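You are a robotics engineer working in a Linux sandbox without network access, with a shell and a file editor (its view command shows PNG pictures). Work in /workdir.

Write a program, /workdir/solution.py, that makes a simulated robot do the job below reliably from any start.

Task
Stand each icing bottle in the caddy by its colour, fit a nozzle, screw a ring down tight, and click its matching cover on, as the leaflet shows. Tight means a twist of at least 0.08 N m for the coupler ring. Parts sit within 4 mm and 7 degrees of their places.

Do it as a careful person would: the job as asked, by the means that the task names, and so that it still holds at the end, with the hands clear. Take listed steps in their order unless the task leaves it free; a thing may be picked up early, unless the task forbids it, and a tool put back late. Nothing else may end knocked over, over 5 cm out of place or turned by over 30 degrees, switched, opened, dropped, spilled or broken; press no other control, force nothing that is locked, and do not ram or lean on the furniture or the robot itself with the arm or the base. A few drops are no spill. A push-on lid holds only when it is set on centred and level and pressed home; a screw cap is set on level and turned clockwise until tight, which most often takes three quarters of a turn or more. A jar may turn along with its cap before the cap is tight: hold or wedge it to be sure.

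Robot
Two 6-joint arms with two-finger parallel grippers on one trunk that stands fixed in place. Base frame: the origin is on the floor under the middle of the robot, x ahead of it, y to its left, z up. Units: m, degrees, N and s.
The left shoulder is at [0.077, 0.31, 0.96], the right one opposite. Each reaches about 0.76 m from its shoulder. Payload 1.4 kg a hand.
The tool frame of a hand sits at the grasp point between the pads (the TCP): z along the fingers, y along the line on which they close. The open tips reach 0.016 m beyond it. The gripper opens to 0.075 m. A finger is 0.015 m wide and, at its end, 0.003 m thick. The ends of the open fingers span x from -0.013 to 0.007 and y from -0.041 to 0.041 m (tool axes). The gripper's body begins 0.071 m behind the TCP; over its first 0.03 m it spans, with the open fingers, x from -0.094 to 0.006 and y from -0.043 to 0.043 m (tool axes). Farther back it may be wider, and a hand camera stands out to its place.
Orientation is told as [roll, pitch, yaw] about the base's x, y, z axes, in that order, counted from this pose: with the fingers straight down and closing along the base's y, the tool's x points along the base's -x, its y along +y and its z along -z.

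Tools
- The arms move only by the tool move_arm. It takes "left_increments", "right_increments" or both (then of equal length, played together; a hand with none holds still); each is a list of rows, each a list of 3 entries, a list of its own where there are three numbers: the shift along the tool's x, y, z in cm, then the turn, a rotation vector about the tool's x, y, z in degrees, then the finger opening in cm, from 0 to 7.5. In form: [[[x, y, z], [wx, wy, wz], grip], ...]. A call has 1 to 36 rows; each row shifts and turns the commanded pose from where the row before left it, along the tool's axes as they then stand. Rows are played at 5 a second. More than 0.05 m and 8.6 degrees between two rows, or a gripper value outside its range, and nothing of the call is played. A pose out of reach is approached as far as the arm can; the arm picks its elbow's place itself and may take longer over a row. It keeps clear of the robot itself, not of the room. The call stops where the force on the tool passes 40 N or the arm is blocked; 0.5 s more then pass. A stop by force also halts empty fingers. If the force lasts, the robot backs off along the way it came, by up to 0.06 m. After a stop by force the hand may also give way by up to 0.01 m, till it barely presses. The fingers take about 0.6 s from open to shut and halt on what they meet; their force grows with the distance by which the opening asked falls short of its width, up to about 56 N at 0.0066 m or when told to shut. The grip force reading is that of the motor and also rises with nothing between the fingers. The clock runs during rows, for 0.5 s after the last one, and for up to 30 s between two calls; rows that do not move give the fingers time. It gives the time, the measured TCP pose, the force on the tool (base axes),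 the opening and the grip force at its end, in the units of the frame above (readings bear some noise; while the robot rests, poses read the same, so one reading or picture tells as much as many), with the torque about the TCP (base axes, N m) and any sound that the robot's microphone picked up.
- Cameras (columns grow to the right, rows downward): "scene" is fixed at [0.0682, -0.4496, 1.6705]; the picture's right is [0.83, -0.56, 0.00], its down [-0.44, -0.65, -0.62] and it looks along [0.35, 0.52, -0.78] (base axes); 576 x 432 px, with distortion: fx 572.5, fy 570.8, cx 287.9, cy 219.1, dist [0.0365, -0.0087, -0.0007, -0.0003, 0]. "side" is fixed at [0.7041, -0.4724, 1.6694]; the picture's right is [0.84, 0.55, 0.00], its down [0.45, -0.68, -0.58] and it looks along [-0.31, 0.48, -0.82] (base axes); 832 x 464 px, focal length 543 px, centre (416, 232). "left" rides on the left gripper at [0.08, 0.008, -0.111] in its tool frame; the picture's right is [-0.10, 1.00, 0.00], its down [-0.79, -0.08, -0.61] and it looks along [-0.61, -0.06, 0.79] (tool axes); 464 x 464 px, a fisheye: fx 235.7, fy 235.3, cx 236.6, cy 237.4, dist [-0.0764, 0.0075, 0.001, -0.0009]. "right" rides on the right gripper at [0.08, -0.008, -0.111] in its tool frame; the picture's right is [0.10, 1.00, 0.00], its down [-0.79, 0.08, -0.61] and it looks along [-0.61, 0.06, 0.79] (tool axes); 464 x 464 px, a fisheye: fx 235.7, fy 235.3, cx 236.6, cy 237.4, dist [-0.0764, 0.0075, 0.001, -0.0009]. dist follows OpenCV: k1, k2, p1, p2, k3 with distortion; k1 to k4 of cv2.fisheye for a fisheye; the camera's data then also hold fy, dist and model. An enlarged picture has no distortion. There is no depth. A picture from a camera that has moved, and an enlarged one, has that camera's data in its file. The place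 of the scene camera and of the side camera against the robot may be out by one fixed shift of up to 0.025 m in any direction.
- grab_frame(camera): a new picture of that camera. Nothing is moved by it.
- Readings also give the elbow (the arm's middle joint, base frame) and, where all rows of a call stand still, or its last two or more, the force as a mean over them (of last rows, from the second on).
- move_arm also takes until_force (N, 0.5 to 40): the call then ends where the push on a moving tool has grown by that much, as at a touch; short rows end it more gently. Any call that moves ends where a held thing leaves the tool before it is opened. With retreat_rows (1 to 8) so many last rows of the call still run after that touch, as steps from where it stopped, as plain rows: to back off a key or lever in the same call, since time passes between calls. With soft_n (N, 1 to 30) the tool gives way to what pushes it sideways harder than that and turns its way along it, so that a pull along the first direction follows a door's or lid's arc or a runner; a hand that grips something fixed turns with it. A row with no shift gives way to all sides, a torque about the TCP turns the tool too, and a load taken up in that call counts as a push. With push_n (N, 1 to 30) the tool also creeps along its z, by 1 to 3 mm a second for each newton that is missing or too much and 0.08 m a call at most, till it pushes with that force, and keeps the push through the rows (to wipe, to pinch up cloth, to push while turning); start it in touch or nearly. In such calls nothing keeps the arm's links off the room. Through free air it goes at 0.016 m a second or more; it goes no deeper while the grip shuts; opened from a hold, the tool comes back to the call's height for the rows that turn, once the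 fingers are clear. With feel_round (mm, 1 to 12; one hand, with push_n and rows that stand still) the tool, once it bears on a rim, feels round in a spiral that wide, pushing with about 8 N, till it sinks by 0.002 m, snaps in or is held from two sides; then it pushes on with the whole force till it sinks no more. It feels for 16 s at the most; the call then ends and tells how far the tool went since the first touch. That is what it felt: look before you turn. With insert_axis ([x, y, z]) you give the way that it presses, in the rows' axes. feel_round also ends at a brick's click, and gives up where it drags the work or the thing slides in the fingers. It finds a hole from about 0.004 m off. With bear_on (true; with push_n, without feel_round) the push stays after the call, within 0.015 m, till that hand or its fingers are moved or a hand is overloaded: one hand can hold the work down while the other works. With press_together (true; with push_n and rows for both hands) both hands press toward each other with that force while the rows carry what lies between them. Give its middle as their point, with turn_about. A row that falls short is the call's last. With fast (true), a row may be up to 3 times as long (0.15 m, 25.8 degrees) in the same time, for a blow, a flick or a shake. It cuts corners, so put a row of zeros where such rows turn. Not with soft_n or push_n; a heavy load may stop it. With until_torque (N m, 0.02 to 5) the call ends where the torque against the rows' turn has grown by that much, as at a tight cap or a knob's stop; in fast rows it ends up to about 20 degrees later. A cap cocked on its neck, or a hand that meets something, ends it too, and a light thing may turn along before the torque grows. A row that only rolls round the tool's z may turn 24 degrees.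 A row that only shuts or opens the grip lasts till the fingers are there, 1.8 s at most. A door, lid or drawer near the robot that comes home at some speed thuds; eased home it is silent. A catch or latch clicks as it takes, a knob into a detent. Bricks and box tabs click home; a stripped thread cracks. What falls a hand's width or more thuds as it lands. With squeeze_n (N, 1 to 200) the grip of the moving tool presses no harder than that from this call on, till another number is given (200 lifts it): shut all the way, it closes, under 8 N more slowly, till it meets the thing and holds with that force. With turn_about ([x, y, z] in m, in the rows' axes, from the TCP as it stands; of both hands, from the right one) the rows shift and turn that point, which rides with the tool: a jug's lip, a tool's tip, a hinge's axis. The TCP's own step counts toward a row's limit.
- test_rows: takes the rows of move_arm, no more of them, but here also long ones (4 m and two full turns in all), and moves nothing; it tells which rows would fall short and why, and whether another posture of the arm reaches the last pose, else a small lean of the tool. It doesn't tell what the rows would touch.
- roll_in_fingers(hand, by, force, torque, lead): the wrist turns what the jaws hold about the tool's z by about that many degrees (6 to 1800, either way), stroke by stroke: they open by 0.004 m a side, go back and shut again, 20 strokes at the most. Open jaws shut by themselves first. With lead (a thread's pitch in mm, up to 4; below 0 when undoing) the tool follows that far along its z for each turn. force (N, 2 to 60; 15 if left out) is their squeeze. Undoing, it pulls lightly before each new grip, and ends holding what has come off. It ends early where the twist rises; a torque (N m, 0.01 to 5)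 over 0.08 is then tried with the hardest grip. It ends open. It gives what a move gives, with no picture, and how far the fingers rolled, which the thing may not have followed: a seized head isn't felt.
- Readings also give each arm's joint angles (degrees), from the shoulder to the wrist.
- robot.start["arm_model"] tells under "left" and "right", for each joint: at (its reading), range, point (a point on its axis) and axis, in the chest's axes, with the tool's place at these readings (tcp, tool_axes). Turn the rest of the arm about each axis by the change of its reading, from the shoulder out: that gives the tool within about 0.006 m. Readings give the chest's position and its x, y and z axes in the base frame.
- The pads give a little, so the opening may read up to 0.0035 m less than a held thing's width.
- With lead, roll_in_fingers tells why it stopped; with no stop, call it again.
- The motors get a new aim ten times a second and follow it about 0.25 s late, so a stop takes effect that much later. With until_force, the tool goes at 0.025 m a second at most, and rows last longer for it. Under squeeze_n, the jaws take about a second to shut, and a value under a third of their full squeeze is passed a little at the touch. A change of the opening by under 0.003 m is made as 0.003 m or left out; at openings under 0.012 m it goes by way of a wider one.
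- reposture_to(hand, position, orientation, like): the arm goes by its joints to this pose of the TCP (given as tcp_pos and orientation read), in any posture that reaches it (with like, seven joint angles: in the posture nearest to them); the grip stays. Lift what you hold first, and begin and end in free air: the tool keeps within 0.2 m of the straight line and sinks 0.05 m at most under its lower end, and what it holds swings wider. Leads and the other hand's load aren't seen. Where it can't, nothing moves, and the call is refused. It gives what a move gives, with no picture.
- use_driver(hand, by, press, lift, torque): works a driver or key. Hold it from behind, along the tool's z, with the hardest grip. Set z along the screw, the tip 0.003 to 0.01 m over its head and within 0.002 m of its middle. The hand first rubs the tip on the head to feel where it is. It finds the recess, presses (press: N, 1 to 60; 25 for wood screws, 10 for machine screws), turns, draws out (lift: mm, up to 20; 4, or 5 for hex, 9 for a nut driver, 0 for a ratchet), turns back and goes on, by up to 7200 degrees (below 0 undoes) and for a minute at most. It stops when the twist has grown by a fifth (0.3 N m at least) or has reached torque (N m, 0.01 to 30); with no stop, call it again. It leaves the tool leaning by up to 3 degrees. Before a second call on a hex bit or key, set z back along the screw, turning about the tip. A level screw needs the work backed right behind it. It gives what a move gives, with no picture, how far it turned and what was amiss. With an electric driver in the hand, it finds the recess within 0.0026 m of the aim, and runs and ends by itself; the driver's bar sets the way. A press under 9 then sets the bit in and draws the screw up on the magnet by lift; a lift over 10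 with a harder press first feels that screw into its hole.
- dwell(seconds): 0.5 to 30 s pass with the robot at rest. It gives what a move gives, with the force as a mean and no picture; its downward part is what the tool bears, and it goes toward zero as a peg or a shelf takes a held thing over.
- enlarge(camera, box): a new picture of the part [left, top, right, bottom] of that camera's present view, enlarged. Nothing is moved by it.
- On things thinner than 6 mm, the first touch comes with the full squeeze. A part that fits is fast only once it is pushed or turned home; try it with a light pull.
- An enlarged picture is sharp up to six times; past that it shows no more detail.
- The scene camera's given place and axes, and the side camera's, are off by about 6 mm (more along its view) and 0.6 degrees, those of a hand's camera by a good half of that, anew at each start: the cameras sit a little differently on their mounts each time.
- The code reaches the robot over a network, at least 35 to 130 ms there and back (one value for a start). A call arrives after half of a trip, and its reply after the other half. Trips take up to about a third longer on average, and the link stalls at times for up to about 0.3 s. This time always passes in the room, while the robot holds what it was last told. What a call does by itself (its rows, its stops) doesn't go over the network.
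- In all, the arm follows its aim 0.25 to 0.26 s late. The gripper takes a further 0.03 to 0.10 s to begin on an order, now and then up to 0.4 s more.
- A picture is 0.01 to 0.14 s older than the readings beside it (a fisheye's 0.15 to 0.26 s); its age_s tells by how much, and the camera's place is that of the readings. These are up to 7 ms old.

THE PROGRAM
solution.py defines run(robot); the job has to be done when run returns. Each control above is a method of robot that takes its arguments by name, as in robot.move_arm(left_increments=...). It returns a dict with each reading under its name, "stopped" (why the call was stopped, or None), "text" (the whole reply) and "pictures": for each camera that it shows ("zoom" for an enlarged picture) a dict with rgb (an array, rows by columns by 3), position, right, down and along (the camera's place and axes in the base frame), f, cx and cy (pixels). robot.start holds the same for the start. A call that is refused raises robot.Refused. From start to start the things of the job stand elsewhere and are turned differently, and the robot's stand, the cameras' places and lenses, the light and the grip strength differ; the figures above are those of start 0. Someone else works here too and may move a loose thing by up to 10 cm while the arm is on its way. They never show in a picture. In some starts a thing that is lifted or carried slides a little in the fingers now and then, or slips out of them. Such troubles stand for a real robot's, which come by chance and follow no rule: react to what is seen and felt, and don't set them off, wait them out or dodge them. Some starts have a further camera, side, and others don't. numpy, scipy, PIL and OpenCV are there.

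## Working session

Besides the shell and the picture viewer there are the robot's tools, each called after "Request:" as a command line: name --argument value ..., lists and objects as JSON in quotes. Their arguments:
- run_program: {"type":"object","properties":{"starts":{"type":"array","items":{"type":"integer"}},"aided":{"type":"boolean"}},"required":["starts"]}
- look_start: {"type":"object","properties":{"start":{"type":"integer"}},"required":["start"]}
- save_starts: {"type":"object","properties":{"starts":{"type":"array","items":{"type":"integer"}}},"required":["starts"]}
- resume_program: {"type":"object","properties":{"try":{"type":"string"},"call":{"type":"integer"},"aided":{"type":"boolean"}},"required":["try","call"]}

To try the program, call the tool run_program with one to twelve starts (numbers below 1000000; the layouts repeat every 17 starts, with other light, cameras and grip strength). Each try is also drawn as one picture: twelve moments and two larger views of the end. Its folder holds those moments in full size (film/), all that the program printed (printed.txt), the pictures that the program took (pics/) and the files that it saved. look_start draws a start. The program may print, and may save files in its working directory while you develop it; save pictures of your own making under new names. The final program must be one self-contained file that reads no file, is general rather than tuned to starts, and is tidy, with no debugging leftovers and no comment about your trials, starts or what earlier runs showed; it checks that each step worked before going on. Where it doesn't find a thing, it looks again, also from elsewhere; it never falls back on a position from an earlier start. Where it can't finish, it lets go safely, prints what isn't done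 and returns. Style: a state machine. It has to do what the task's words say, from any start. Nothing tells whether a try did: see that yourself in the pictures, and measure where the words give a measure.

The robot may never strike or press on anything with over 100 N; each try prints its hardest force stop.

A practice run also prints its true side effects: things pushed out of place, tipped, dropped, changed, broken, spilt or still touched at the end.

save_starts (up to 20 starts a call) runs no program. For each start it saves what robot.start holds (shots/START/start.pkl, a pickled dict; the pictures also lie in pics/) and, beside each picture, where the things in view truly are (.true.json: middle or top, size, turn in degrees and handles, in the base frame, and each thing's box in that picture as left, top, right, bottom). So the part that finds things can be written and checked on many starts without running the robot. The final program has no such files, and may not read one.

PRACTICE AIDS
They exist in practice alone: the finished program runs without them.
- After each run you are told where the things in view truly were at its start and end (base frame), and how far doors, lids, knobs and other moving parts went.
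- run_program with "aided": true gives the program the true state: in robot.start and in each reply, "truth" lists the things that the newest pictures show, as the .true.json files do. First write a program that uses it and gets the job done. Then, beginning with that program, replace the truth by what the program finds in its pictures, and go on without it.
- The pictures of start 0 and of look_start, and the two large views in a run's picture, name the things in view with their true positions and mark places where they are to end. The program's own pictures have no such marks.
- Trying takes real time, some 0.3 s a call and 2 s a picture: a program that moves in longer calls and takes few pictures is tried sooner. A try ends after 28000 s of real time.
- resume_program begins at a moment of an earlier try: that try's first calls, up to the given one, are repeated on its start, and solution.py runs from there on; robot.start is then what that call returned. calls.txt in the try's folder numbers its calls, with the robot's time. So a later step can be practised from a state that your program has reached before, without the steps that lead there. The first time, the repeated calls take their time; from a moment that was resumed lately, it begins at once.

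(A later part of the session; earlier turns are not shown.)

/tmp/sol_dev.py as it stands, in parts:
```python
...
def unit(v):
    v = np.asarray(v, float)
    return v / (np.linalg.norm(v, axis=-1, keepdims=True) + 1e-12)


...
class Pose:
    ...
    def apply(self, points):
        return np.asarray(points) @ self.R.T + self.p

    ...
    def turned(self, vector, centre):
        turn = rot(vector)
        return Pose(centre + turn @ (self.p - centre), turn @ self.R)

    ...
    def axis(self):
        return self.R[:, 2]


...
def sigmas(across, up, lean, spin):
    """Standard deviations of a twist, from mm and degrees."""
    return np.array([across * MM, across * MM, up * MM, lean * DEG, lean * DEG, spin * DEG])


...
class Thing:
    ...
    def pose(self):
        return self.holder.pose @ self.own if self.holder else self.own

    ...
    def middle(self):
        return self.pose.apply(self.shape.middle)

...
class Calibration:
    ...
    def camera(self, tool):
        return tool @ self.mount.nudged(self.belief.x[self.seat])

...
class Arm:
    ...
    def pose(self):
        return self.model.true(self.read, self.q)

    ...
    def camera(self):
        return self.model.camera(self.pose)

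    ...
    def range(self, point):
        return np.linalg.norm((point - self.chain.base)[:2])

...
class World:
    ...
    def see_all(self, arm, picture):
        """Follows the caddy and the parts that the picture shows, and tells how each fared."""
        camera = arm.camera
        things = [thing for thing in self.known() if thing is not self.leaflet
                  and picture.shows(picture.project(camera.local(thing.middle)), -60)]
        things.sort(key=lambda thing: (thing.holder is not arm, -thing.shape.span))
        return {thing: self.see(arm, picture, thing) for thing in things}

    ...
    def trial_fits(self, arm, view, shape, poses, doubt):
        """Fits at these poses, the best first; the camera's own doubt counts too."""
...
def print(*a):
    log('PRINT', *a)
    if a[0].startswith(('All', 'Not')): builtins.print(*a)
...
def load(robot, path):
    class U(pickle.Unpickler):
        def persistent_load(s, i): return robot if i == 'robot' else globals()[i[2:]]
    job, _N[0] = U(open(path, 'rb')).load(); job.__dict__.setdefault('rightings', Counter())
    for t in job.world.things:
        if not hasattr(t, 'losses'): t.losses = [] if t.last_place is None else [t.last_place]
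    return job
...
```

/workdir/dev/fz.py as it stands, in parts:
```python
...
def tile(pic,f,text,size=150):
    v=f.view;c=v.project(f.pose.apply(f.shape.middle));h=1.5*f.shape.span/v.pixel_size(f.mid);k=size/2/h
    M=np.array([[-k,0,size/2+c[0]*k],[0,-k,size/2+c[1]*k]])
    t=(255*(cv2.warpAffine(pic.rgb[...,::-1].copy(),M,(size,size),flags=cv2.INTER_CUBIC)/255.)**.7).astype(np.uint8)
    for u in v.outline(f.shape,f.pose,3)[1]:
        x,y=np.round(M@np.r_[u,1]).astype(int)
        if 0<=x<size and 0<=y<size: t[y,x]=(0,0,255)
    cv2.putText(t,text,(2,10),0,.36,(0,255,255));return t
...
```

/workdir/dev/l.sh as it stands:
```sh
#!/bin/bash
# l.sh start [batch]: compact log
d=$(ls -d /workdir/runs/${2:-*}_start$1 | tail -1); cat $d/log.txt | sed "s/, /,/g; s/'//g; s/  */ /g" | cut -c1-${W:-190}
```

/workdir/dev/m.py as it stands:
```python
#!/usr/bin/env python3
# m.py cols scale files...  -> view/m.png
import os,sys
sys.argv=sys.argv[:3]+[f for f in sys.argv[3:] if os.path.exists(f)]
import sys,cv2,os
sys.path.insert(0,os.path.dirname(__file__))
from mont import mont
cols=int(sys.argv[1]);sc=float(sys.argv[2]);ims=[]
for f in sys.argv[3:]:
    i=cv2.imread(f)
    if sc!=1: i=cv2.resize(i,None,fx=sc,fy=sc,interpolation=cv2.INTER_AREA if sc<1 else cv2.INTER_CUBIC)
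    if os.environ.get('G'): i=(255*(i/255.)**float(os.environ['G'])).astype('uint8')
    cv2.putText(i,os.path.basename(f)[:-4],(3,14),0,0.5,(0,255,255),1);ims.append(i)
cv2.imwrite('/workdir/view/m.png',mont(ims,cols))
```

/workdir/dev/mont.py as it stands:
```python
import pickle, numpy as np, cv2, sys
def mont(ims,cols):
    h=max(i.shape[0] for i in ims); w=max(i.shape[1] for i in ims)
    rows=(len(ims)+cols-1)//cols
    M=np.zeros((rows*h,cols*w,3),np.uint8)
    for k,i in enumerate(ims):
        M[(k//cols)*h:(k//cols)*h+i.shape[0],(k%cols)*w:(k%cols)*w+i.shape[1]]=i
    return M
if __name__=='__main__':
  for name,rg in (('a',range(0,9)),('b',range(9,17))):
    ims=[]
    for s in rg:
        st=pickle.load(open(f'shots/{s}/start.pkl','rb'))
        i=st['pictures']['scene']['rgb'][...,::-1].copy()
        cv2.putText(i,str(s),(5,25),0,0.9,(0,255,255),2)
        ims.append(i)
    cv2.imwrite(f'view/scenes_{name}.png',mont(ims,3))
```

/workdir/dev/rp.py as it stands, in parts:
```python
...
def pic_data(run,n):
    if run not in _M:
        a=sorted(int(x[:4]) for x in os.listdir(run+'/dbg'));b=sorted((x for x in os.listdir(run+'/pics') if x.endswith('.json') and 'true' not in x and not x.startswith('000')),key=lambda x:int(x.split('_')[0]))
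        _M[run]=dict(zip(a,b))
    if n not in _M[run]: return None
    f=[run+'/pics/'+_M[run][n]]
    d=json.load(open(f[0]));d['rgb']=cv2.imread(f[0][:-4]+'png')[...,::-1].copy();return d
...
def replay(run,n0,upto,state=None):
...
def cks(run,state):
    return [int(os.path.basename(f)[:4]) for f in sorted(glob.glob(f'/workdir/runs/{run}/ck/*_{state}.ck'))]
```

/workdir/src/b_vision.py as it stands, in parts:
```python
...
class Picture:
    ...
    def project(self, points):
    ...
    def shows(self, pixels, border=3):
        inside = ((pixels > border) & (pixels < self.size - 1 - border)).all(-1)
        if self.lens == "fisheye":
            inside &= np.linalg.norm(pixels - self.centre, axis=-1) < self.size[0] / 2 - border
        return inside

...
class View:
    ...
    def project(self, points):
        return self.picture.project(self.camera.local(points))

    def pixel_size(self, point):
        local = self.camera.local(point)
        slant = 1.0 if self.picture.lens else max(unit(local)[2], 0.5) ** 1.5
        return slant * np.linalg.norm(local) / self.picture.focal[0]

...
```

```bash
cd /workdir && ls runs | tail -12; cat dev/w.sh; cat dev/rp.py; cat dev/fz.py; grep -n "pink bottle" runs/032_start108/log.txt | head -60
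```

```text
029_start227
029_start244
030_start104
030_start105
030_start107
030_start109
031_start215
031_start222
032_start106
032_start108
032_start110
032_start112
#!/bin/bash
# w.sh start batch from to [grep -v pattern]: log lines between call numbers
W=${W:-150} /workdir/dev/l.sh $1 $2 | awk -v a=$3 -v b=$4 '{if(match($0,/#[0-9]+/)) n=substr($0,RSTART+1,RLENGTH-1)+0; if(n>=a&&n<=b) print}' | sed -E 's/ t[0-9.]+ / /; s/ T \[[^]]*\]//; s/ n[0-9]+ d / d/' | grep -vE "${5:-zzzz}"
# offline vision replay: for n,job,arm,pic in replay(run, ck_number, upto)
import sys,os,glob,json,pickle,re,subprocess,importlib.util,numpy as np,cv2
os.environ['LOGTO']=os.environ.get('LOGTO','/tmp/rp.log');os.environ['CK']='0'
src=''.join(open(f).read() for f in sorted(glob.glob('/workdir/src/*.py'))+['/workdir/dev/debug.py'])
open('/tmp/sol_dev.py','w').write(src);sys.path.insert(0,'/tmp');import sol_dev as S
_M={}
def pic_data(run,n):
    if run not in _M:
        a=sorted(int(x[:4]) for x in os.listdir(run+'/dbg'));b=sorted((x for x in os.listdir(run+'/pics') if x.endswith('.json') and 'true' not in x and not x.startswith('000')),key=lambda x:int(x.split('_')[0]))
        _M[run]=dict(zip(a,b))
    if n not in _M[run]: return None
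    f=[run+'/pics/'+_M[run][n]]
    d=json.load(open(f[0]));d['rgb']=cv2.imread(f[0][:-4]+'png')[...,::-1].copy();return d
_C={}
def replay(run,n0,upto,state=None):
    run=glob.glob(f'/workdir/runs/{run}')[0]
    if run not in _C:
        op={int(m[1]):float(m[2])/1e3 for m in re.finditer(r'^#(\d+) .* o ([\d.]+) ',open(run+'/log.txt').read(),re.M)}
        _C[run]=({r[0]:r for r in pickle.load(open(run+'/rec.pkl','rb'))},op)
    rec,op=_C[run]
    job=S.load(object(),glob.glob(f'{run}/ck/{n0:04d}_{state or "*"}.ck')[0]);w=job.world
    for n in range(n0+1,upto+1):
        if n in rec:
            r=rec[n];a=getattr(w,r[1]);a.model.moved(r[2]-a.q);a.q=r[2];a.read=S.Pose(r[5],r[6]);w.link.state[r[1]+'_opening']=op.get(n,a.opening)
            continue
        d=pic_data(run,n)
        if d is None: continue
        p=S.Picture(d);a=min(w.arms,key=lambda a:np.linalg.norm(a.camera.p-p.given.p));a.read=p.given@a.model.mount.inverse()
        p.n=n;p.draw=(255*(p.rgb[...,::-1]/255.)**.7).astype(np.uint8).copy()
        yield n,job,a,p
def cks(run,state):
    return [int(os.path.basename(f)[:4]) for f in sorted(glob.glob(f'/workdir/runs/{run}/ck/*_{state}.ck'))]
# fallen finder offline: fz.py run...  -> per true part, the best quality of each stance in each zoom
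from rp import *
import time
DEG,MM=S.DEG,S.MM
T={104:dict(bottle=[(.371,.553,.787),(.405,.481,.787)],nozzle=[(.448,-.24,.75),(.494,-.007,.747),(.589,-.074,.751)],ring=[(.48,.027,.748),(.404,-.168,.748),(.625,-.128,.752)],cover=[(.499,.039,.75),(.477,.238,.749),(.667,-.126,.75)]),
105:dict(bottle=[(.376,.423,.759),(.301,.054,.787)],nozzle=[(.412,-.148,.751),(.456,-.069,.747),(.345,.272,.747)],ring=[(.38,.01,.754),(.265,.003,.755),(.619,-.196,.748)],cover=[(.38,.035,.75),(.442,-.112,.749),(.479,-.266,.754)]),
107:dict(bottle=[(.549,.483,.759),(.405,.472,.787)],nozzle=[(.521,-.116,.751),(.482,.56,.756),(.529,-.049,.752),(.554,-.049,.76)],ring=[(.418,.26,.748),(.413,.108,.748),(.56,-.085,.759)],cover=[(.472,-.116,.754),(.485,.359,.75),(.459,.169,.749)]),
109:dict(bottle=[(.602,.446,.759),(.522,.191,.759)],nozzle=[(.383,.122,.747),(.348,-.016,.747),(.489,-.166,.751),(.522,-.178,.754)],ring=[(.318,.025,.755),(.458,-.272,.752),(.46,-.215,.759)],cover=[(.417,.148,.749),(.393,-.004,.75)])}
for s_,more in {104:dict(bottle=[(.405,.204,.787),(.453,.412,.787)],nozzle=[(.608,-.082,.76)],ring=[(.477,-.177,.752)],cover=[(.542,-.209,.754)]),
105:dict(bottle=[(.392,.382,.787),(.47,.249,.787)],nozzle=[(.473,-.179,.76)],ring=[(.416,-.222,.752)],cover=[(.41,-.271,.754)]),
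107:dict(bottle=[(.38,.138,.787),(.694,.395,.787)],ring=[(.442,-.087,.752)],cover=[(.436,-.136,.754)]),
109:dict(bottle=[(.317,.238,.787),(.6,.379,.787)],ring=[(.494,-.222,.752)],cover=[(.341,-.269,.754),(.392,-.27,.754)])}.items():
    for k_,v_ in more.items(): T[s_][k_]+=v_
def pictures(s):
    r=f'030_start{s}';n0=cks(r,'dropped')[0]
    for n,job,arm,pic in replay(r,n0,1000):
        for sh in S.PARTS:
            pass
        yield n,job,arm,pic
def finds(w,arm,pic,shape):
    wanted=[t for t in w.unfound() if t.shape is shape]
    if not wanted: return []
    view=w.view(arm,pic);out=[]
    colours=S.PARTS[shape].colours or [t.colour for t in wanted]
    for lean in shape.rests:
        poses=S.sweep_part(view,shape,shape.stances(lean,.742),colours)
        if np.sin(lean)>.1: poses+=[q.turned(np.pi*S.UP,q.apply(shape.middle)) for q in poses]
        for f in w.trial_fits(arm,view,shape,poses,S.sigmas(2,2,.5,5*np.sin(lean))):
            pts,px,nm,cu,_=view.outline(shape,f.pose);sc=1.0 if pic.lens else max(1.3,0.4*MM/view.pixel_size(f.pose.p))
            if len(pts)<12: continue
            ms,st=view.nearest_edges(px,nm,cu,1.5*sc);f.data=(px,nm,cu,(np.abs(ms)<.6*sc)&(st>.025),st)
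            f.lean=lean;f.n=len(view.outline(shape,f.pose)[0]);f.colour=view.colour_of(shape,f.pose);f.view=view;f.shape=shape
            f.mid=w.grounded(view,shape,f.pose,shape.stances(lean,w.ground_under(view,shape,f.pose))[0]).apply(shape.middle)
            f.px=view.pixel_size(f.mid)
            if f.px<shape.finest and (S.PARTS[shape].colours or f.colour in colours) and w.room_for(shape,S.Pose(f.mid-shape.middle)): out.append(f)
    return out
def tile(pic,f,text,size=150):
    v=f.view;c=v.project(f.pose.apply(f.shape.middle));h=1.5*f.shape.span/v.pixel_size(f.mid);k=size/2/h
    M=np.array([[-k,0,size/2+c[0]*k],[0,-k,size/2+c[1]*k]])
    t=(255*(cv2.warpAffine(pic.rgb[...,::-1].copy(),M,(size,size),flags=cv2.INTER_CUBIC)/255.)**.7).astype(np.uint8)
    for u in v.outline(f.shape,f.pose,3)[1]:
        x,y=np.round(M@np.r_[u,1]).astype(int)
        if 0<=x<size and 0<=y<size: t[y,x]=(0,0,255)
    cv2.putText(t,text,(2,10),0,.36,(0,255,255));return t
if __name__=='__main__':
  res=[]
  for s in map(int,sys.argv[1:]):
    for n,job,arm,pic in pictures(s):
        w=job.world
        for p in w.parts:
            if p.known: p.lose()
        w.see_all(arm,pic)
        for shape in S.PARTS:
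            if pic.lens and shape is not S.BOTTLE: continue
            t=time.time();F=finds(w,arm,pic,shape);t=time.time()-t
            for f in F:
                d=[np.linalg.norm((f.mid-p)[:2]) for p in T[s][shape.name]];k=int(np.argmin(d))
                res.append(dict(s=s,n=n,shape=shape.name,k=k if d[k]<max(.016,shape.span*.6) else -1,d=d[k],lean=round(f.lean/DEG),q=f.quality,np=f.n,sh=f.share,px=f.px,data=f.data,mid=f.mid,t=t,tile=tile(pic,f,f'{s}/{n} L{f.lean/DEG:.0f} q{f.quality:.2f}') if f.quality>shape.least-.12 else None))
    pickle.dump([r for r in res if r['s']==s],open(f'/tmp/fz{s}.pk','wb'))
6:   seel#4 pink bottle q0.81 sh1.00 n0 d [-0.5, 0.6, 0.8] 0.4 own [455.7, 135.6, 740.0] lean 0.0 ERR[11, 2, 0] 
10:   seel#7 pink bottle q0.88/0.88 sh1.00 n0 d [-2.3, 1.5, 1.3] 0.4 own [454.8, 136.0, 740.2] lean 0.1 ERR[10, 2, 0] 
18:   seer#11 pink bottle q0.78/0.80 sh1.00 n0 d [3.5, 4.4, -3.9] 0.6 own [455.5, 136.2, 739.9] lean 0.0 ERR[10, 2, 0] 
25:   seel#15 pink bottle q0.88/0.84 sh1.00 n0 d [0.0, -0.1, 1.1] 1.2 own [454.9, 136.2, 739.9] lean 0.1 ERR[10, 2, 0] 
31:   seel#18 pink bottle q0.88 sh1.00 n0 d [-0.3, -0.7, 0.7] 0.9 own [454.6, 136.1, 739.7] lean 0.2 ERR[9, 2, 0] 
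41:   seer#22 pink bottle q0.74/0.74 sh1.00 n0 d [4.7, 11.3, -5.8] 0.5 own [453.2, 135.7, 739.9] lean 0.2 ERR[8, 2, 0] 
59:   seer#26 pink bottle q0.70/0.70 sh1.00 n0 d [6.2, 13.4, -6.6] 0.3 own [452.9, 135.9, 740.2] lean 0.2 ERR[8, 2, 0] 
85:   seer#34 pink bottle q0.72/0.72 sh1.00 n0 d [1.1, 2.2, -1.1] 0.2 own [452.4, 136.1, 740.4] lean 0.2 ERR[7, 2, 0] 
463:== fetch real411 ('bottle', 'pink') pink bottle ('left', 'tilt', 16.0, 'yaw', -22.8, 2.0) 
467:   seel#196 pink bottle q0.83/0.84 sh1.00 n0 d [-0.4, 0.6, 2.4] 0.5 own [451.8, 135.8, 740.9] lean 0.1 ERR[7, 2, 1] 
472:   seel#199 pink bottle q0.90 sh1.00 n0 d [-1.9, -0.7, 0.7] 0.2 own [451.9, 135.7, 740.9] lean 0.1 ERR[7, 2, 1] 
481:   seel#208 pink bottle q0.87/0.87 sh1.00 n0 d [-0.4, 1.0, 0.4] 0.2 own [451.6, 135.7, 740.8] lean 0.1 ERR[7, 2, 1] 
487:   seel#214 pink bottle* q0.92 sh0.81 n0 d [1.4, -0.6, -1.9] 0.9 own [13.3, 0.1, 59.6] lean 0.7 ERR[6, 1, 1] 
491:DROP pink bottle [460.0, 340.0, 740.0] 107.9
520:== choose ['nozzle[506.6, -262.2]L105', 'ring[543.9, -309.9]L90', 'pink cover[458.8, -157.1]L179', 'yellow cover[439.9, -347.9]L91'] unfound ['pink bottle', 'yellow bottle', 'nozzle']
532:   seel#247 pink bottle q0.94 sh1.00 n0 d [-2.0, -0.8, 2.5] 0.3 own [434.6, 377.5, 759.1] lean 89.8 ERR[6, 2, 23] 
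533:== choose ['pink bottle[398.9, 346.9]L90', 'nozzle[506.6, -262.2]L105', 'ring[543.9, -309.9]L90', 'pink cover[458.8, -157.1]L179', 'yellow cover[439.9, -347.9]L91'] unfound ['nozzle']
615:   seer#287 pink bottle q0.83/0.81 sh0.89 n0 d [-0.3, -0.1, 0.2] 0.6 own [434.3, 377.8, 759.1] lean 90.1 ERR[6, 2, 23] 
668:   seel#330 pink bottle q0.93 sh1.00 n0 d [-1.1, -1.0, 3.5] 0.3 own [434.1, 377.6, 758.9] lean 90.0 ERR[6, 2, 23] 
692:   seel#350 pink bottle q0.93 sh1.00 n0 d [-1.4, -1.9, 3.5] 0.4 own [433.8, 377.6, 758.7] lean 89.9 ERR[5, 2, 23] 
699:   seel#354 pink bottle q0.96 sh1.00 n0 d [0.4, -0.1, 1.1] 0.3 own [433.9, 377.6, 758.7] lean 90.0 ERR[5, 2, 23] 
713:   seel#362 pink bottle q0.90 sh0.79 n0 d [0.1, 1.2, 1.0] 0.3 own [434.1, 377.7, 758.7] lean 90.0 ERR[6, 2, 23] 
716:   seel#363 pink bottle q0.93 sh0.91 n0 d [-1.1, -0.2, 2.0] 0.1 own [434.2, 377.8, 758.6] lean 90.0 ERR[6, 2, 23] 
719:   seel#366 pink bottle q0.91 sh1.00 n0 d [-1.3, -1.2, 2.0] 0.1 own [434.1, 377.8, 758.6] lean 90.0 ERR[5, 2, 23] 
724:   seel#370 pink bottle q1.00 sh0.21 n0 d [-0.2, 0.0, 1.0] 0.1 own [434.0, 377.8, 758.6] lean 90.0 ERR[5, 2, 23] 
730:   seel#374 pink bottle q0.94 sh0.93 n0 d [0.3, -0.5, 1.7] 0.6 own [434.1, 377.7, 758.6] lean 90.1 ERR[6, 2, 23] 
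733:   seel#375 pink bottle q0.88 sh0.56 n0 d [-0.5, -0.2, 1.6] 0.7 own [434.3, 377.7, 758.5] lean 90.0 ERR[6, 2, 22] 
743:   seel#382 pink bottle q0.89 sh1.00 n0 d [-1.6, -0.3, 2.0] 0.1 own [434.2, 377.7, 758.6] lean 89.9 ERR[6, 2, 23] 
745:   seel#383 pink bottle q0.97 sh0.67 n0 d [-0.8, 0.2, 0.7] 0.6 own [434.2, 377.7, 758.5] lean 89.9 ERR[6, 2, 23] 
748:   seel#386 pink bottle q0.87/0.86 sh1.00 n0 d [-1.7, 0.1, 2.3] 0.2 own [434.1, 377.7, 758.5] lean 89.9 ERR[6, 2, 23] 
751:   seel#387 pink bottle q0.90 sh1.00 n0 d [-1.7, 0.2, 2.5] 0.1 own [434.1, 377.7, 758.5] lean 89.9 ERR[5, 2, 23] 
755:   seel#390 pink bottle q0.78/0.79 sh0.66 n0 d [-0.1, -0.4, 0.6] 0.1 own [434.1, 377.7, 758.6] lean 89.9 ERR[5, 2, 23] 
758:   seel#391 pink bottle q0.93 sh0.55 n0 d [-2.4, 0.1, 2.8] 0.1 own [434.1, 377.7, 758.7] lean 89.9 ERR[5, 2, 23] 
760:== choose ['pink bottle[398.4, 347.0]L90', 'nozzle[506.6, -262.4]L105', 'ring[543.8, -310.0]L89', 'pink cover[458.8, -157.3]L179', 'yellow cover[439.9, -348.1]L91'] unfound []
761:RIGHT pink bottle ('left', -89.9, -90.0, [80.0])
762:== fetch real1535 ('bottle', 'pink') pink bottle ('left', 'tilt', -89.9, 'yaw', 40.8, 1.75) ('SPOT', [400.0, 480.0, 740.0])
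765:   seel#394 pink bottle q0.88/0.86 sh1.00 n0 d [-0.9, -0.5, 0.6] 0.1 own [434.0, 377.6, 758.7] lean 89.9 ERR[5, 2, 23] 
769:   seel#397 pink bottle q0.90 sh1.00 n0 d [-0.4, 0.8, 0.6] 0.1 own [433.9, 377.5, 758.8] lean 89.9 ERR[5, 2, 23] 
777:   seel#406 pink bottle q0.88 sh1.00 n0 d [-0.6, -0.2, -0.1] 0.2 own [433.9, 377.5, 758.7] lean 89.9 ERR[5, 2, 23] 
782:   seel#412 pink bottle* q0.91 sh0.57 n0 d [1.4, 0.2, -1.8] 0.8 own [-50.6, -0.6, 12.1] lean 90.0 ERR[6, 2, 24] 
783:== carry real1567 ('bottle', 'pink') pink bottle  ('SPOT', [400.0, 480.0, 740.0])
785:   seel#415 pink bottle* q0.85/0.85/0.87 sh0.52 n0 d [-0.3, 0.9, -1.9] 0.3 own [-50.7, -0.5, 12.4] lean 90.1 ERR[6, 1, 23] 
786:== set_down real1574 ('bottle', 'pink') pink bottle  ('SPOT', [400.0, 480.0, 740.0])
788:   seel#418 pink bottle* q0.83/0.82/0.83 sh0.54 n0 d [-0.1, 1.0, -1.4] 0.1 own [-50.8, -0.6, 12.5] lean 90.1 ERR[6, 3, 22] 
798:== release real1585 ('bottle', 'pink') pink bottle  ('SPOT', [400.0, 480.0, 740.0])
801:== choose ['nozzle[506.5, -262.3]L105', 'ring[543.8, -310.0]L89', 'pink cover[458.8, -157.2]L179', 'yellow cover[439.9, -348.1]L91'] unfound ['pink bottle']
807:   seel#431 pink bottle q0.96 sh1.00 n0 d [-2.0, -1.1, 2.6] 1.0 own [415.8, 426.9, 759.1] lean 90.6  
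808:== choose ['pink bottle[401.7, 471.7]L91', 'nozzle[506.5, -262.3]L105', 'ring[543.8, -309.9]L89', 'pink cover[458.8, -157.2]L179', 'yellow cover[439.9, -348.0]L91'] unfound []
809:RIGHT pink bottle ('left', -60.6, -12.0, [80.0])
810:== fetch real1594 ('bottle', 'pink') pink bottle ('left', 'tilt', -60.6, 'yaw', -72.5, 0.58) ('SPOT', [400.0, 280.0, 740.0])
812:   seel#434 pink bottle q0.68/0.68 sh1.00 n0 d [-1.1, 0.7, 4.9] 0.8 own [415.1, 426.6, 760.1] lean 90.5  
816:   seel#437 pink bottle q0.70/0.71 sh1.00 n0 d [0.4, -0.6, 1.5] 0.9 own [416.0, 427.0, 759.7] lean 90.8  
824:   seel#446 pink bottle q0.74/0.73 sh1.00 n0 d [0.9, -1.6, -0.8] 0.5 own [416.1, 427.1, 759.7] lean 90.7  
830:   seel#452 pink bottle* q0.71/0.57/0.72 sh0.73 n0 d [2.9, -6.7, -3.4] 1.1 own [-45.1, 1.2, 37.5] lean 91.0  
832:== carry real1614 ('bottle', 'pink') pink bottle  ('SPOT', [400.0, 280.0, 740.0])
834:   seel#455 pink bottle* q0.43/0.62/0.65 sh0.71 n0 d [-0.4, -0.4, -3.6] 1.3 own [-45.1, 1.2, 37.5] lean 14.0  HIDDEN
838:== set_down real1623 ('bottle', 'pink') pink bottle  ('SPOT', [400.0, 280.0, 740.0])
840:   seel#458 pink bottle* q0.47/0.61/0.62 sh0.72 n0 d [0.7, 0.8, -2.3] 2.1 own [-45.1, 1.1, 37.6] lean 10.5  MISSING
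844:== release real1630 ('bottle', 'pink') pink bottle  ('SPOT', [400.0, 280.0, 740.0])
847:== choose ['nozzle[506.5, -262.3]L105', 'ring[543.7, -309.9]L89', 'pink cover[458.8, -157.2]L179', 'yellow cover[439.9, -348.0]L91'] unfound ['pink bottle']
```

```bash
cd /workdir && python3 dev/m.py 3 1.0 runs/032_start108/dbg/0418.jpg runs/032_start108/dbg/0431.jpg runs/032_start108/dbg/0434.jpg runs/032_start108/dbg/0437.jpg runs/032_start108/dbg/0446.jpg runs/032_start108/dbg/0452.jpg; bash dev/w.sh 108 032 412 450 | head -60
```

```text
 seel#412 pink bottle* q0.91 sh0.57 d[1.4,0.2,-1.8] 0.8 own [-50.6,-0.6,12.1] lean 90.0 ERR[6,2,24] 
== carry real1567 (bottle,pink) pink bottle (SPOT,[400.0,480.0,740.0])
#413 l n19 [415.9,431.5,912.6] F [-3.0,-1.8,-1.3] o 36.9 11.8 lag [0.9,-1.5,0.7]
 seel#415 pink bottle* q0.85/0.85/0.87 sh0.52 d[-0.3,0.9,-1.9] 0.3 own [-50.7,-0.5,12.4] lean 90.1 ERR[6,1,23] 
== set_down real1574 (bottle,pink) pink bottle (SPOT,[400.0,480.0,740.0])
#416 l n11 [414.6,433.9,783.8] F [-0.6,-1.6,0.8] o 36.9 12.6 lag [-0.6,1.1,0.4]
 seel#418 pink bottle* q0.83/0.82/0.83 sh0.54 d[-0.1,1.0,-1.4] 0.1 own [-50.8,-0.6,12.5] lean 90.1 ERR[6,3,22] 
 seel#418 nozzle q0.22/0.32 sh1.00 d[-10.0,-5.0,9.2] 1.4 own [493.1,483.4,744.0] lean 0.0 MISSING
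#419 l n1 [414.8,432.2,780.9] F [-0.6,0.8,1.5] o 36.9 12.1 lag [-0.4,-0.5,0.4]
#420 l n1 [414.8,432.4,777.3] F [-3.5,-1.5,0.2] o 36.9 12.5 lag [-0.4,-0.3,-0.2]
#421 l n1 [415.6,433.3,775.2] F [-0.2,-0.3,0.1] o 36.9 11.8 lag [0.4,0.6,0.7]
#422 l n1 [415.2,433.1,772.1] F [-0.5,0.5,1.4] o 36.9 12.9 lag [0.0,0.4,0.6]
#423 l n1 [415.1,432.7,768.9] F [-2.5,-0.7,0.8] o 36.9 12.6 lag [-0.2,0.1,0.5]
#424 l n1 [414.9,432.4,766.6] F [-0.4,-0.5,1.8] o 36.9 13.0 lag [-0.3,-0.2,1.1]
#425 l n1 [415.1,432.7,762.9] F [-2.3,-1.2,0.5] o 36.9 12.8 lag [-0.1,0.1,0.4]
#426 l n1 [415.5,432.4,760.8] F [0.4,0.0,1.4] o 36.9 12.4 lag [0.3,-0.3,1.3]
== release real1585 (bottle,pink) pink bottle (SPOT,[400.0,480.0,740.0])
#427 l n2 [415.4,432.5,760.7] F [-0.2,-0.3,1.5] o 52.8 0.1 lag [0.2,-0.2,1.2]
#428 l n7 [415.8,432.9,817.7] F [0.0,-0.2,-2.5] o 52.8 0.0 lag [0.5,0.2,-1.8]
== choose [nozzle[506.5,-262.3]L105,ring[543.8,-310.0]L89,pink cover[458.8,-157.2]L179,yellow cover[439.9,-348.1]L91] unfound [pink bottle]
== search real1587 None 
#429 l n16 [319.0,438.0,921.8] F [3.2,1.2,1.9] o 74.9 0.1 lag [-1.4,0.0,-0.2]
 seel#431 caddy q0.89 sh0.31 d[-1.3,2.5,1.2] 0.1 own [618.3,-47.7,739.6] lean 0.3 ERR[6,1,0] 
 seel#431 yellow bottle q0.85/0.84 sh1.00 d[0.2,0.9,0.4] 0.1 own [416.4,201.2,740.7] lean 0.2 ERR[6,2,1] 
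 seel#431 blue bottle q0.81/0.81 sh1.00 d[2.3,-0.8,-1.5] 0.1 own [628.6,230.0,741.0] lean 0.1 ERR[5,2,1] 
 seel#431 pink bottle q0.96 sh1.00 d[-2.0,-1.1,2.6] 1.0 own [415.8,426.9,759.1] lean 90.6 
== choose [pink bottle[401.7,471.7]L91,nozzle[506.5,-262.3]L105,ring[543.8,-309.9]L89,pink cover[458.8,-157.2]L179,yellow cover[439.9,-348.0]L91] unfo
RIGHT pink bottle (left,-60.6,-12.0,[80.0])
== fetch real1594 (bottle,pink) pink bottle (left,tilt,-60.6,yaw,-72.5,0.58) (SPOT,[400.0,280.0,740.0])
#432 l n15 [391.9,503.2,912.9] F [-4.8,-4.6,-1.2] o 53.6 0.1 lag [-0.2,-0.2,0.8]
 seel#434 pink bottle q0.68/0.68 sh1.00 d[-1.1,0.7,4.9] 0.8 own [415.1,426.6,760.1] lean 90.5 
 seel#434 yellow bottle q0.80/0.78 sh1.00 d[-2.0,-1.5,1.9] 0.6 own [416.3,201.1,740.7] lean 0.2 ERR[6,2,1] 
 seel#434 blue bottle q0.93 sh0.33 d[0.8,-0.4,-0.2] 0.1 own [628.7,229.9,740.9] lean 0.1 ERR[6,2,1] 
#435 l n7 [392.5,502.4,811.0] F [-3.7,-2.7,1.4] o 53.6 0.1 lag [1.4,-0.6,-0.0]
 seel#437 pink bottle q0.70/0.71 sh1.00 d[0.4,-0.6,1.5] 0.9 own [416.0,427.0,759.7] lean 90.8 
#438 l n2 [391.6,500.7,804.7] F [1.6,3.5,0.2] o 53.6 0.0 lag [-0.7,1.3,0.9]
#439 l n2 [392.6,495.7,798.2] F [-0.4,0.3,1.1] o 53.6 0.1 lag [-1.0,0.0,1.1]
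#440 l n2 [394.9,492.4,790.5] F [0.3,0.8,1.6] o 53.6 0.1 lag [0.1,0.5,0.2]
#441 l n2 [396.0,488.2,783.8] F [0.3,1.6,1.5] o 53.6 0.0 lag [-0.1,0.0,0.2]
#442 l n2 [398.0,485.0,777.0] F [-1.2,0.8,2.1] o 53.6 0.1 lag [0.7,0.6,0.1]
#443 l n2 [397.7,481.4,770.0] F [-1.2,0.3,2.2] o 53.6 0.0 lag [-0.8,0.7,-0.1]
#444 l n2 [400.2,476.0,762.6] F [-0.6,-0.5,1.6] o 53.6 0.1 lag [0.4,-0.9,-0.8]
 seel#446 pink bottle q0.74/0.73 sh1.00 d[0.9,-1.6,-0.8] 0.5 own [416.1,427.1,759.7] lean 90.7 
 seel#446 yellow bottle q1.00 sh0.25 d[-0.7,0.0,-0.6] 0.5 own [416.3,201.2,740.7] lean 0.2 ERR[6,2,1] 
#447 l n1 [401.0,474.2,761.3] F [-4.0,-2.2,1.1] o 53.6 0.0 lag [0.7,-1.7,-0.1]
#448 l n1 [401.7,474.7,759.7] F [-0.1,1.3,2.5] o 53.6 0.1 lag [0.9,0.1,0.5]
#449 l n2 {squeeze_n: 15} [401.3,474.7,759.2] F [-0.6,0.1,2.5] o 36.5 12.3 lag [0.0,0.1,-0.3]
#450 l n4 [401.0,474.6,776.5] F [0.1,0.2,-3.3] o 36.5 12.7 lag [-0.3,-0.1,-4.7]
```

View /workdir/view/m.png

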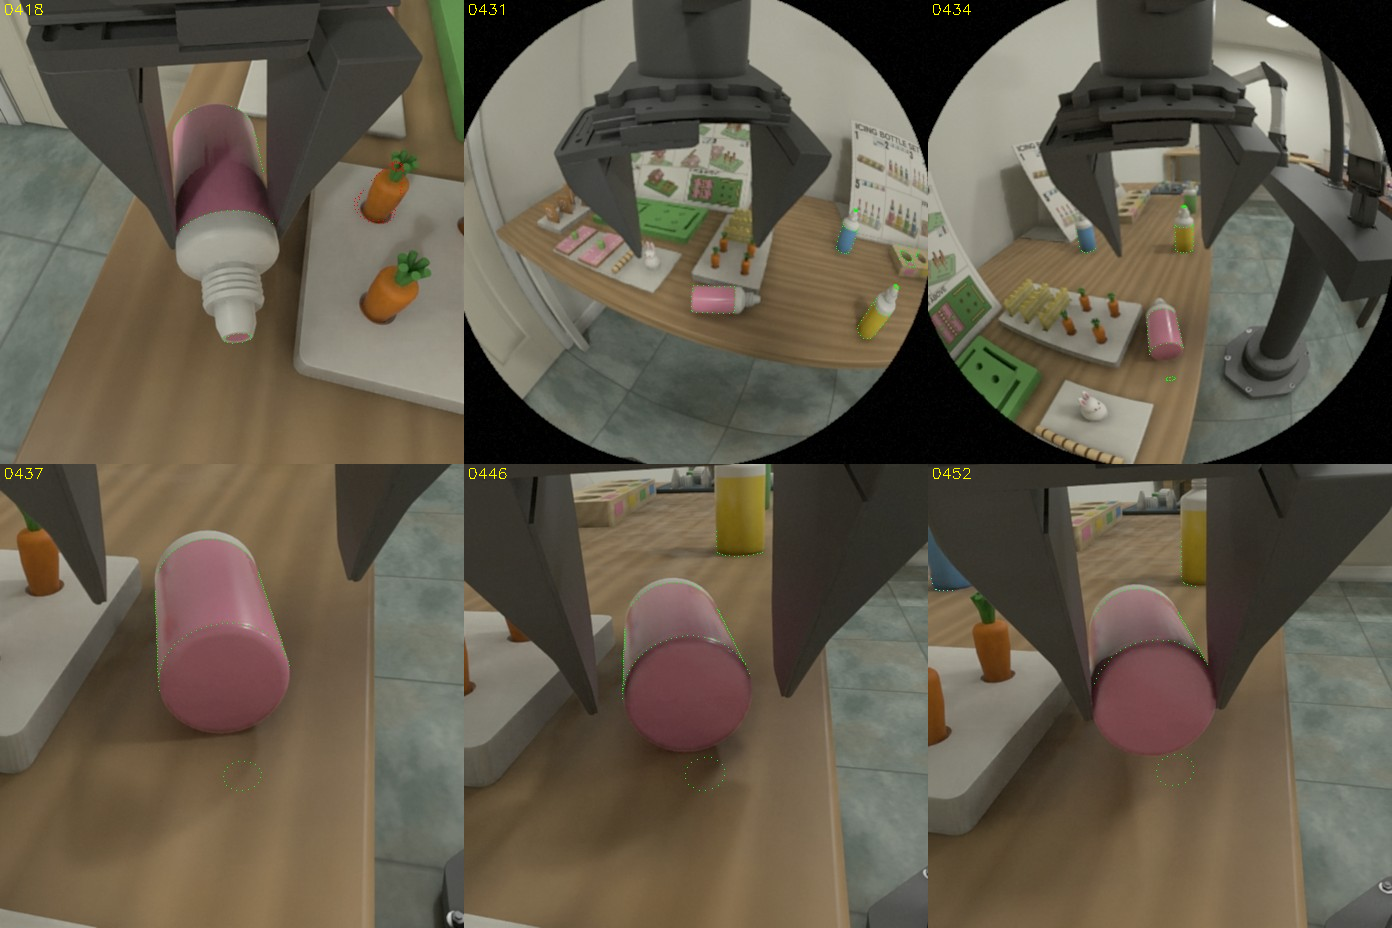

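```bash
cd /workdir && grep -nE "^(RIGHT|PRINT|== choose|DROP)" runs/032_start112/log.txt | cut -c1-210 | head -50; grep -E "cover" runs/032_start112/log.txt | grep -E "lean (8|9|1[0-9][0-9])" | awk '{print $1,$2,$3,$4,$5,$6}' | tr '\n' ';' | cut -c1-2500
```

```text
17:== choose real22 None   
175:== choose real279 None   
220:== choose real396 None   
234:== choose real404 None   
315:DROP pink cover [340.0, -20.0, 740.0] 75.6
363:DROP yellow cover [340.0, -120.0, 740.0] 73.3
432:DROP ring [534.1, -171.1, 764.9] 60.8
496:DROP nozzle [320.0, -240.0, 740.0] 51.9
541:DROP pink bottle [340.0, 220.0, 740.0] 116.0
566:DROP yellow bottle [512.1, 295.7, 758.6] 99.5
568:== choose ['yellow cover[427.3, -135.6]L91'] unfound ['pink bottle', 'yellow bottle', 'nozzle', 'pink cover']
575:== choose ['yellow cover[427.3, -135.6]L91'] unfound ['yellow bottle', 'nozzle', 'pink cover']
583:== choose ['yellow cover[427.2, -135.6]L91'] unfound ['nozzle', 'pink cover']
610:== choose ['yellow cover[427.2, -136.0]L91'] unfound ['pink cover']
618:== choose ['pink cover[388.2, 83.5]L90', 'yellow cover[427.3, -136.0]L91'] unfound []
619:RIGHT pink cover ('right', -46.1, -6.0, [60.0])
670:== choose ['yellow cover[427.2, -136.1]L91'] unfound ['pink cover']
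681:== choose ['pink cover[340.1, -118.2]L178', 'yellow cover[427.3, -136.2]L91'] unfound []
682:RIGHT pink cover ('left', -138.2, -102.0, [-80.0])
741:== choose ['yellow cover[427.3, -136.1]L91'] unfound ['pink cover']
754:== choose ['pink cover[380.5, 105.9]L90', 'yellow cover[427.3, -136.1]L91'] unfound []
755:RIGHT pink cover ('right', -46.1, -6.0, [80.0])
805:== choose ['yellow cover[427.3, -136.1]L91'] unfound ['pink cover']
817:== choose ['pink cover[360.4, -159.8]L178', 'yellow cover[427.3, -136.1]L91'] unfound []
818:RIGHT pink cover ('left', -138.2, -102.0, [80.0])
877:== choose ['yellow cover[427.3, -136.1]L91'] unfound ['pink cover']
890:== choose ['pink cover[374.0, 98.4]L90', 'yellow cover[427.3, -136.1]L91'] unfound []
891:RIGHT pink cover ('right', -46.0, -6.0, [80.0])
932:PRINT carry: things have moved where the pink cover is to go
959:== choose ['yellow cover[428.9, -135.6]L91'] unfound []
960:RIGHT yellow cover None
963:PRINT Not done: bottle of the pink stack, bottle of the yellow stack, bottle of the green stack, bottle of the blue stack, nozzle of the pink stack, nozzle of the yellow stack, nozzle of the green stack, no
seer#319 yellow cover q0.71 sh1.00 n0;seel#324 yellow cover q0.82/0.85 sh0.89 n0;seel#332 yellow cover q0.81/0.82 sh0.89 n0;seel#339 yellow cover q0.82/0.82 sh0.89 n0;seer#346 yellow cover q0.69/0.69 sh1.00 n0;seer#407 yellow cover q0.66/0.71 sh1.00 n0;seer#411 yellow cover q0.69/0.70 sh1.00 n0;seer#415 yellow cover q0.66/0.68 sh0.96 n0;seer#415 pink cover q0.89 sh1.00 n0;seer#422 pink cover q0.70/0.69 sh1.00 n0;seel#423 pink cover q0.58/0.56 sh1.00 n0;seer#428 pink cover q0.63/0.62 sh1.00 n0;seel#429 pink cover q0.49/0.45 sh0.86 n0;seer#435 pink cover* q0.85/0.87/0.88 sh0.67 n0;seel#436 pink cover* q0.42/0.46 sh0.80 n0;seer#457 yellow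 cover q0.63/0.71 sh1.00 n0;seer#457 pink cover q0.97 sh1.00 n0;seel#461 pink cover q0.82/0.82 sh1.00 n0;seel#465 pink cover q0.92 sh1.00 n0;seer#466 pink cover q0.92 sh1.00 n0;seer#466 yellow cover q0.73/0.77 sh0.95 n0;seel#471 pink cover q0.96 sh1.00 n0;seer#472 pink cover q0.81/0.80 sh0.86 n0;seer#472 yellow cover q0.73/0.76 sh0.95 n0;seel#481 pink cover* q0.76/0.79/0.78 sh0.64 n0;seer#482 pink cover* q0.74/0.76 sh0.51 n0;seer#482 yellow cover q0.70/0.70 sh0.85 n0;seel#486 pink cover* q0.73/0.84/0.82 sh0.57 n0;seel#489 pink cover* q0.70/0.73/0.78 sh0.61 n0;seel#508 pink cover q0.97 sh0.59 n0;seer#516 pink cover q0.70/0.71 sh1.00 n0;seel#517 pink cover q0.52/0.54 sh1.00 n0;seer#522 pink cover q0.63/0.62 sh1.00 n0;seel#523 pink cover q0.49/0.48 sh0.87 n0;seer#529 pink cover* q0.97 sh0.55 n0;seel#530 pink cover* q0.48/0.53 sh0.79 n0;seer#552 yellow cover q0.62/0.62 sh1.00 n0;seer#552 pink cover q0.97 sh1.00 n0;seel#556 pink cover q0.92 sh1.00 n0;seel#560 pink cover q0.93 sh1.00 n0;seer#561 pink cover q0.90 sh1.00 n0;seer#561 yellow cover q0.67/0.73 sh0.95 n0;seel#566 pink cover q0.92 sh1.00 n0;seer#567 pink cover q0.91 sh0.67 n0;seer#567 yellow cover q0.70/0.70 sh0.95 n0;seel#573 pink cover* q0.85/0.81/0.80 sh0.64 n0;seer#574 pink cover* q0.86/0.86 sh0.41 n0;seer#574 yellow cover q0.70/0.76 sh0.95 n0;seel#578 pink cover* q0.68/0.80/0.76 sh0.56 n0;seel#581 pink cover* q0.65/0.66/0.67 sh0.63 n0;seel#600 pink cover q0.73 sh1.00 n0;seer#604 pink cover q0.80/0.80 sh1.00 n0;seer#608 pink cover q0.69/0.69 sh1.00 n0;seel#609 pink cover q0.69/0.70 sh1.00 n0;seer#614 pink cover q0.71/0.72 sh1.00 n0;seel#615 pink cover q0.60/0.66 sh0.81 n0;seer#621 pink cover* q0.92 sh0.68 n0;seel#622 pink cover* q0.62/0.62 sh0.73 n0;
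```

```bash
cd /workdir && cat > dev/crop.py <<'EOF'
# crop.py run shape colour n0 n1 ... : raw crops round a part, from the log's positions
from rp import *
run=sys.argv[1]; tiles=[]
for a in sys.argv[2:]:
    n=int(a); d=pic_data('/workdir/runs/'+run,n); im=cv2.imread(f'/workdir/runs/{run}/dbg/{n:04d}.jpg')
    h=im.shape[0]; raw=(255*(d['rgb'][::-1,::-1,::-1]/255.)**.7).astype(np.uint8)
    t=cv2.resize(raw,(300,300),interpolation=cv2.INTER_AREA); cv2.putText(t,a,(2,12),0,.45,(0,255,255)); tiles.append(t)
while len(tiles)%5: tiles.append(0*tiles[0])
cv2.imwrite('/workdir/view/m.png',np.vstack([np.hstack(tiles[i:i+5]) for i in range(0,len(tiles),5)]))
EOF
cd dev && python3 crop.py 032_start112 415 422 423 428 429 457 508 516 517 522 600 604 608 609 614
```

```text
(no output)
```

View /workdir/view/m.png

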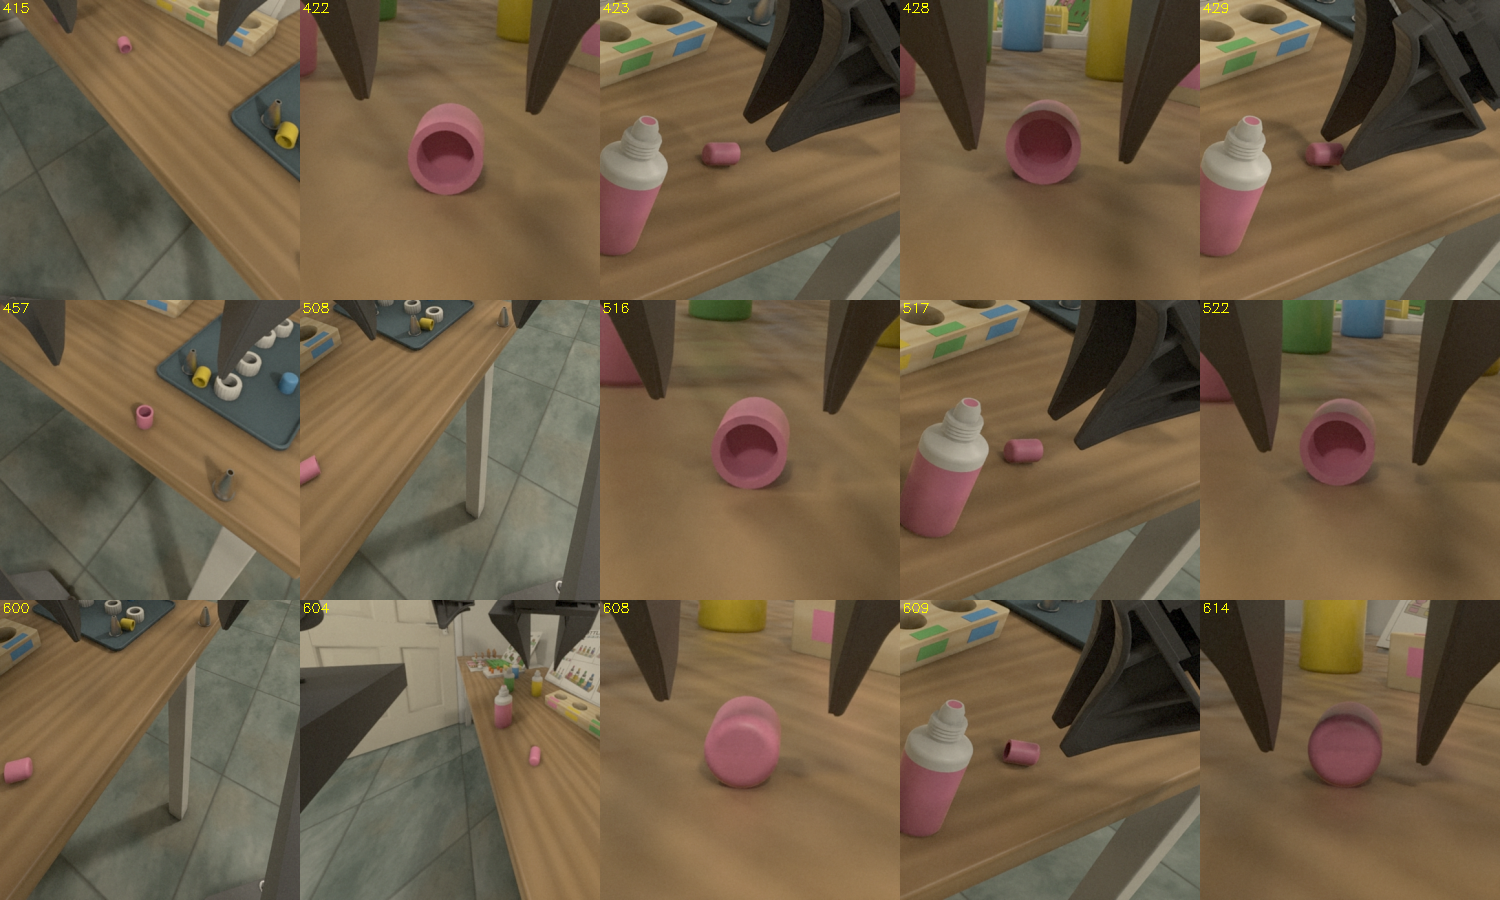

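```bash
cd /workdir && cat > dev/flip.py <<'EOF'
# flip.py starts : both directions of every lying part in every picture of run 032
from rp import *
from fz import tile
DEG,MM=S.DEG,S.MM
out=[]
for s in map(int,sys.argv[1:]):
    r=f'032_start{s}';ck=sorted(set(cks(r,'choose')))
    for a,b in zip(ck,ck[1:]+[ck[-1]+80]):
        if b-a<2: continue
        for n,job,arm,pic in replay(r,a,min(b,a+24),'choose'):
            w=job.world
            lying=[p for p in w.parts if p.known and not p.holder and abs(p.pose.axis[2])<.5]
            if not lying: break
            w.see_all(arm,pic)
            for p in lying:
                view=w.view(arm,pic,p);sh=p.shape
                if view.pixel_size(p.middle)>sh.finest or not pic.shows(view.project(p.middle[None]))[0]: continue
                F=[w.trial_fits(arm,view,sh,[q],S.sigmas(2,2,.5,5)) for q in (p.pose,p.pose.turned(np.pi*S.UP,p.pose.apply(S.UP*sh.skin)))]
                if not all(F): continue
                F=[f[0] for f in F];c=S.unit(view.camera.p-p.middle)@p.pose.axis
                if max(f.quality for f in F)<.55: continue
                for f in F: f.view,f.shape,f.mid=view,sh,p.middle
                best=max(F,key=lambda f:f.quality)
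                out.append((s,n,str(p),c,view.pixel_size(p.middle)/MM,F[0].quality,F[1].quality,tile(pic,best,f'{s}/{n} c{abs(c):.1f} {best.quality:.2f}/{min(f.quality for f in F):.2f}',150)))
    pickle.dump([o for o in out if o[0]==s],open(f'/tmp/flip{s}.pk','wb'))
EOF
cd dev && (timeout 550 python3 flip.py 106 108 > /tmp/f1.txt 2>&1 & timeout 550 python3 flip.py 112 110 > /tmp/f2.txt 2>&1; wait); tail -3 /tmp/f1.txt /tmp/f2.txt; ls /tmp/flip*
```

```text
/tmp/flip106.pk
/tmp/flip108.pk
/tmp/flip110.pk
/tmp/flip112.pktail: option used in invalid context -- 3
```

```bash
cd /workdir && cat /tmp/f1.txt /tmp/f2.txt | tail -n 5; python3 - <<'EOF'
import pickle,numpy as np,cv2
R=sum((pickle.load(open(f'/tmp/flip{s}.pk','rb')) for s in (106,108,110,112)),[])
print(len(R))
R=[r for r in R if abs(r[3])>.45 and r[4]<(1.3 if 'bottle' in r[2] else .55)]
print(len(R))
R.sort(key=lambda r:(r[2].split()[-1],r[0],r[1]))
R=[R[i] for i in np.unique(np.linspace(0,len(R)-1,60).astype(int))]
T=[r[-1] for r in R]
while len(T)%10:T.append(0*T[0])
cv2.imwrite('view/m.png',np.vstack([np.hstack(T[i:i+10]) for i in range(0,len(T),10)]))
EOF
```

```text
87
38
```

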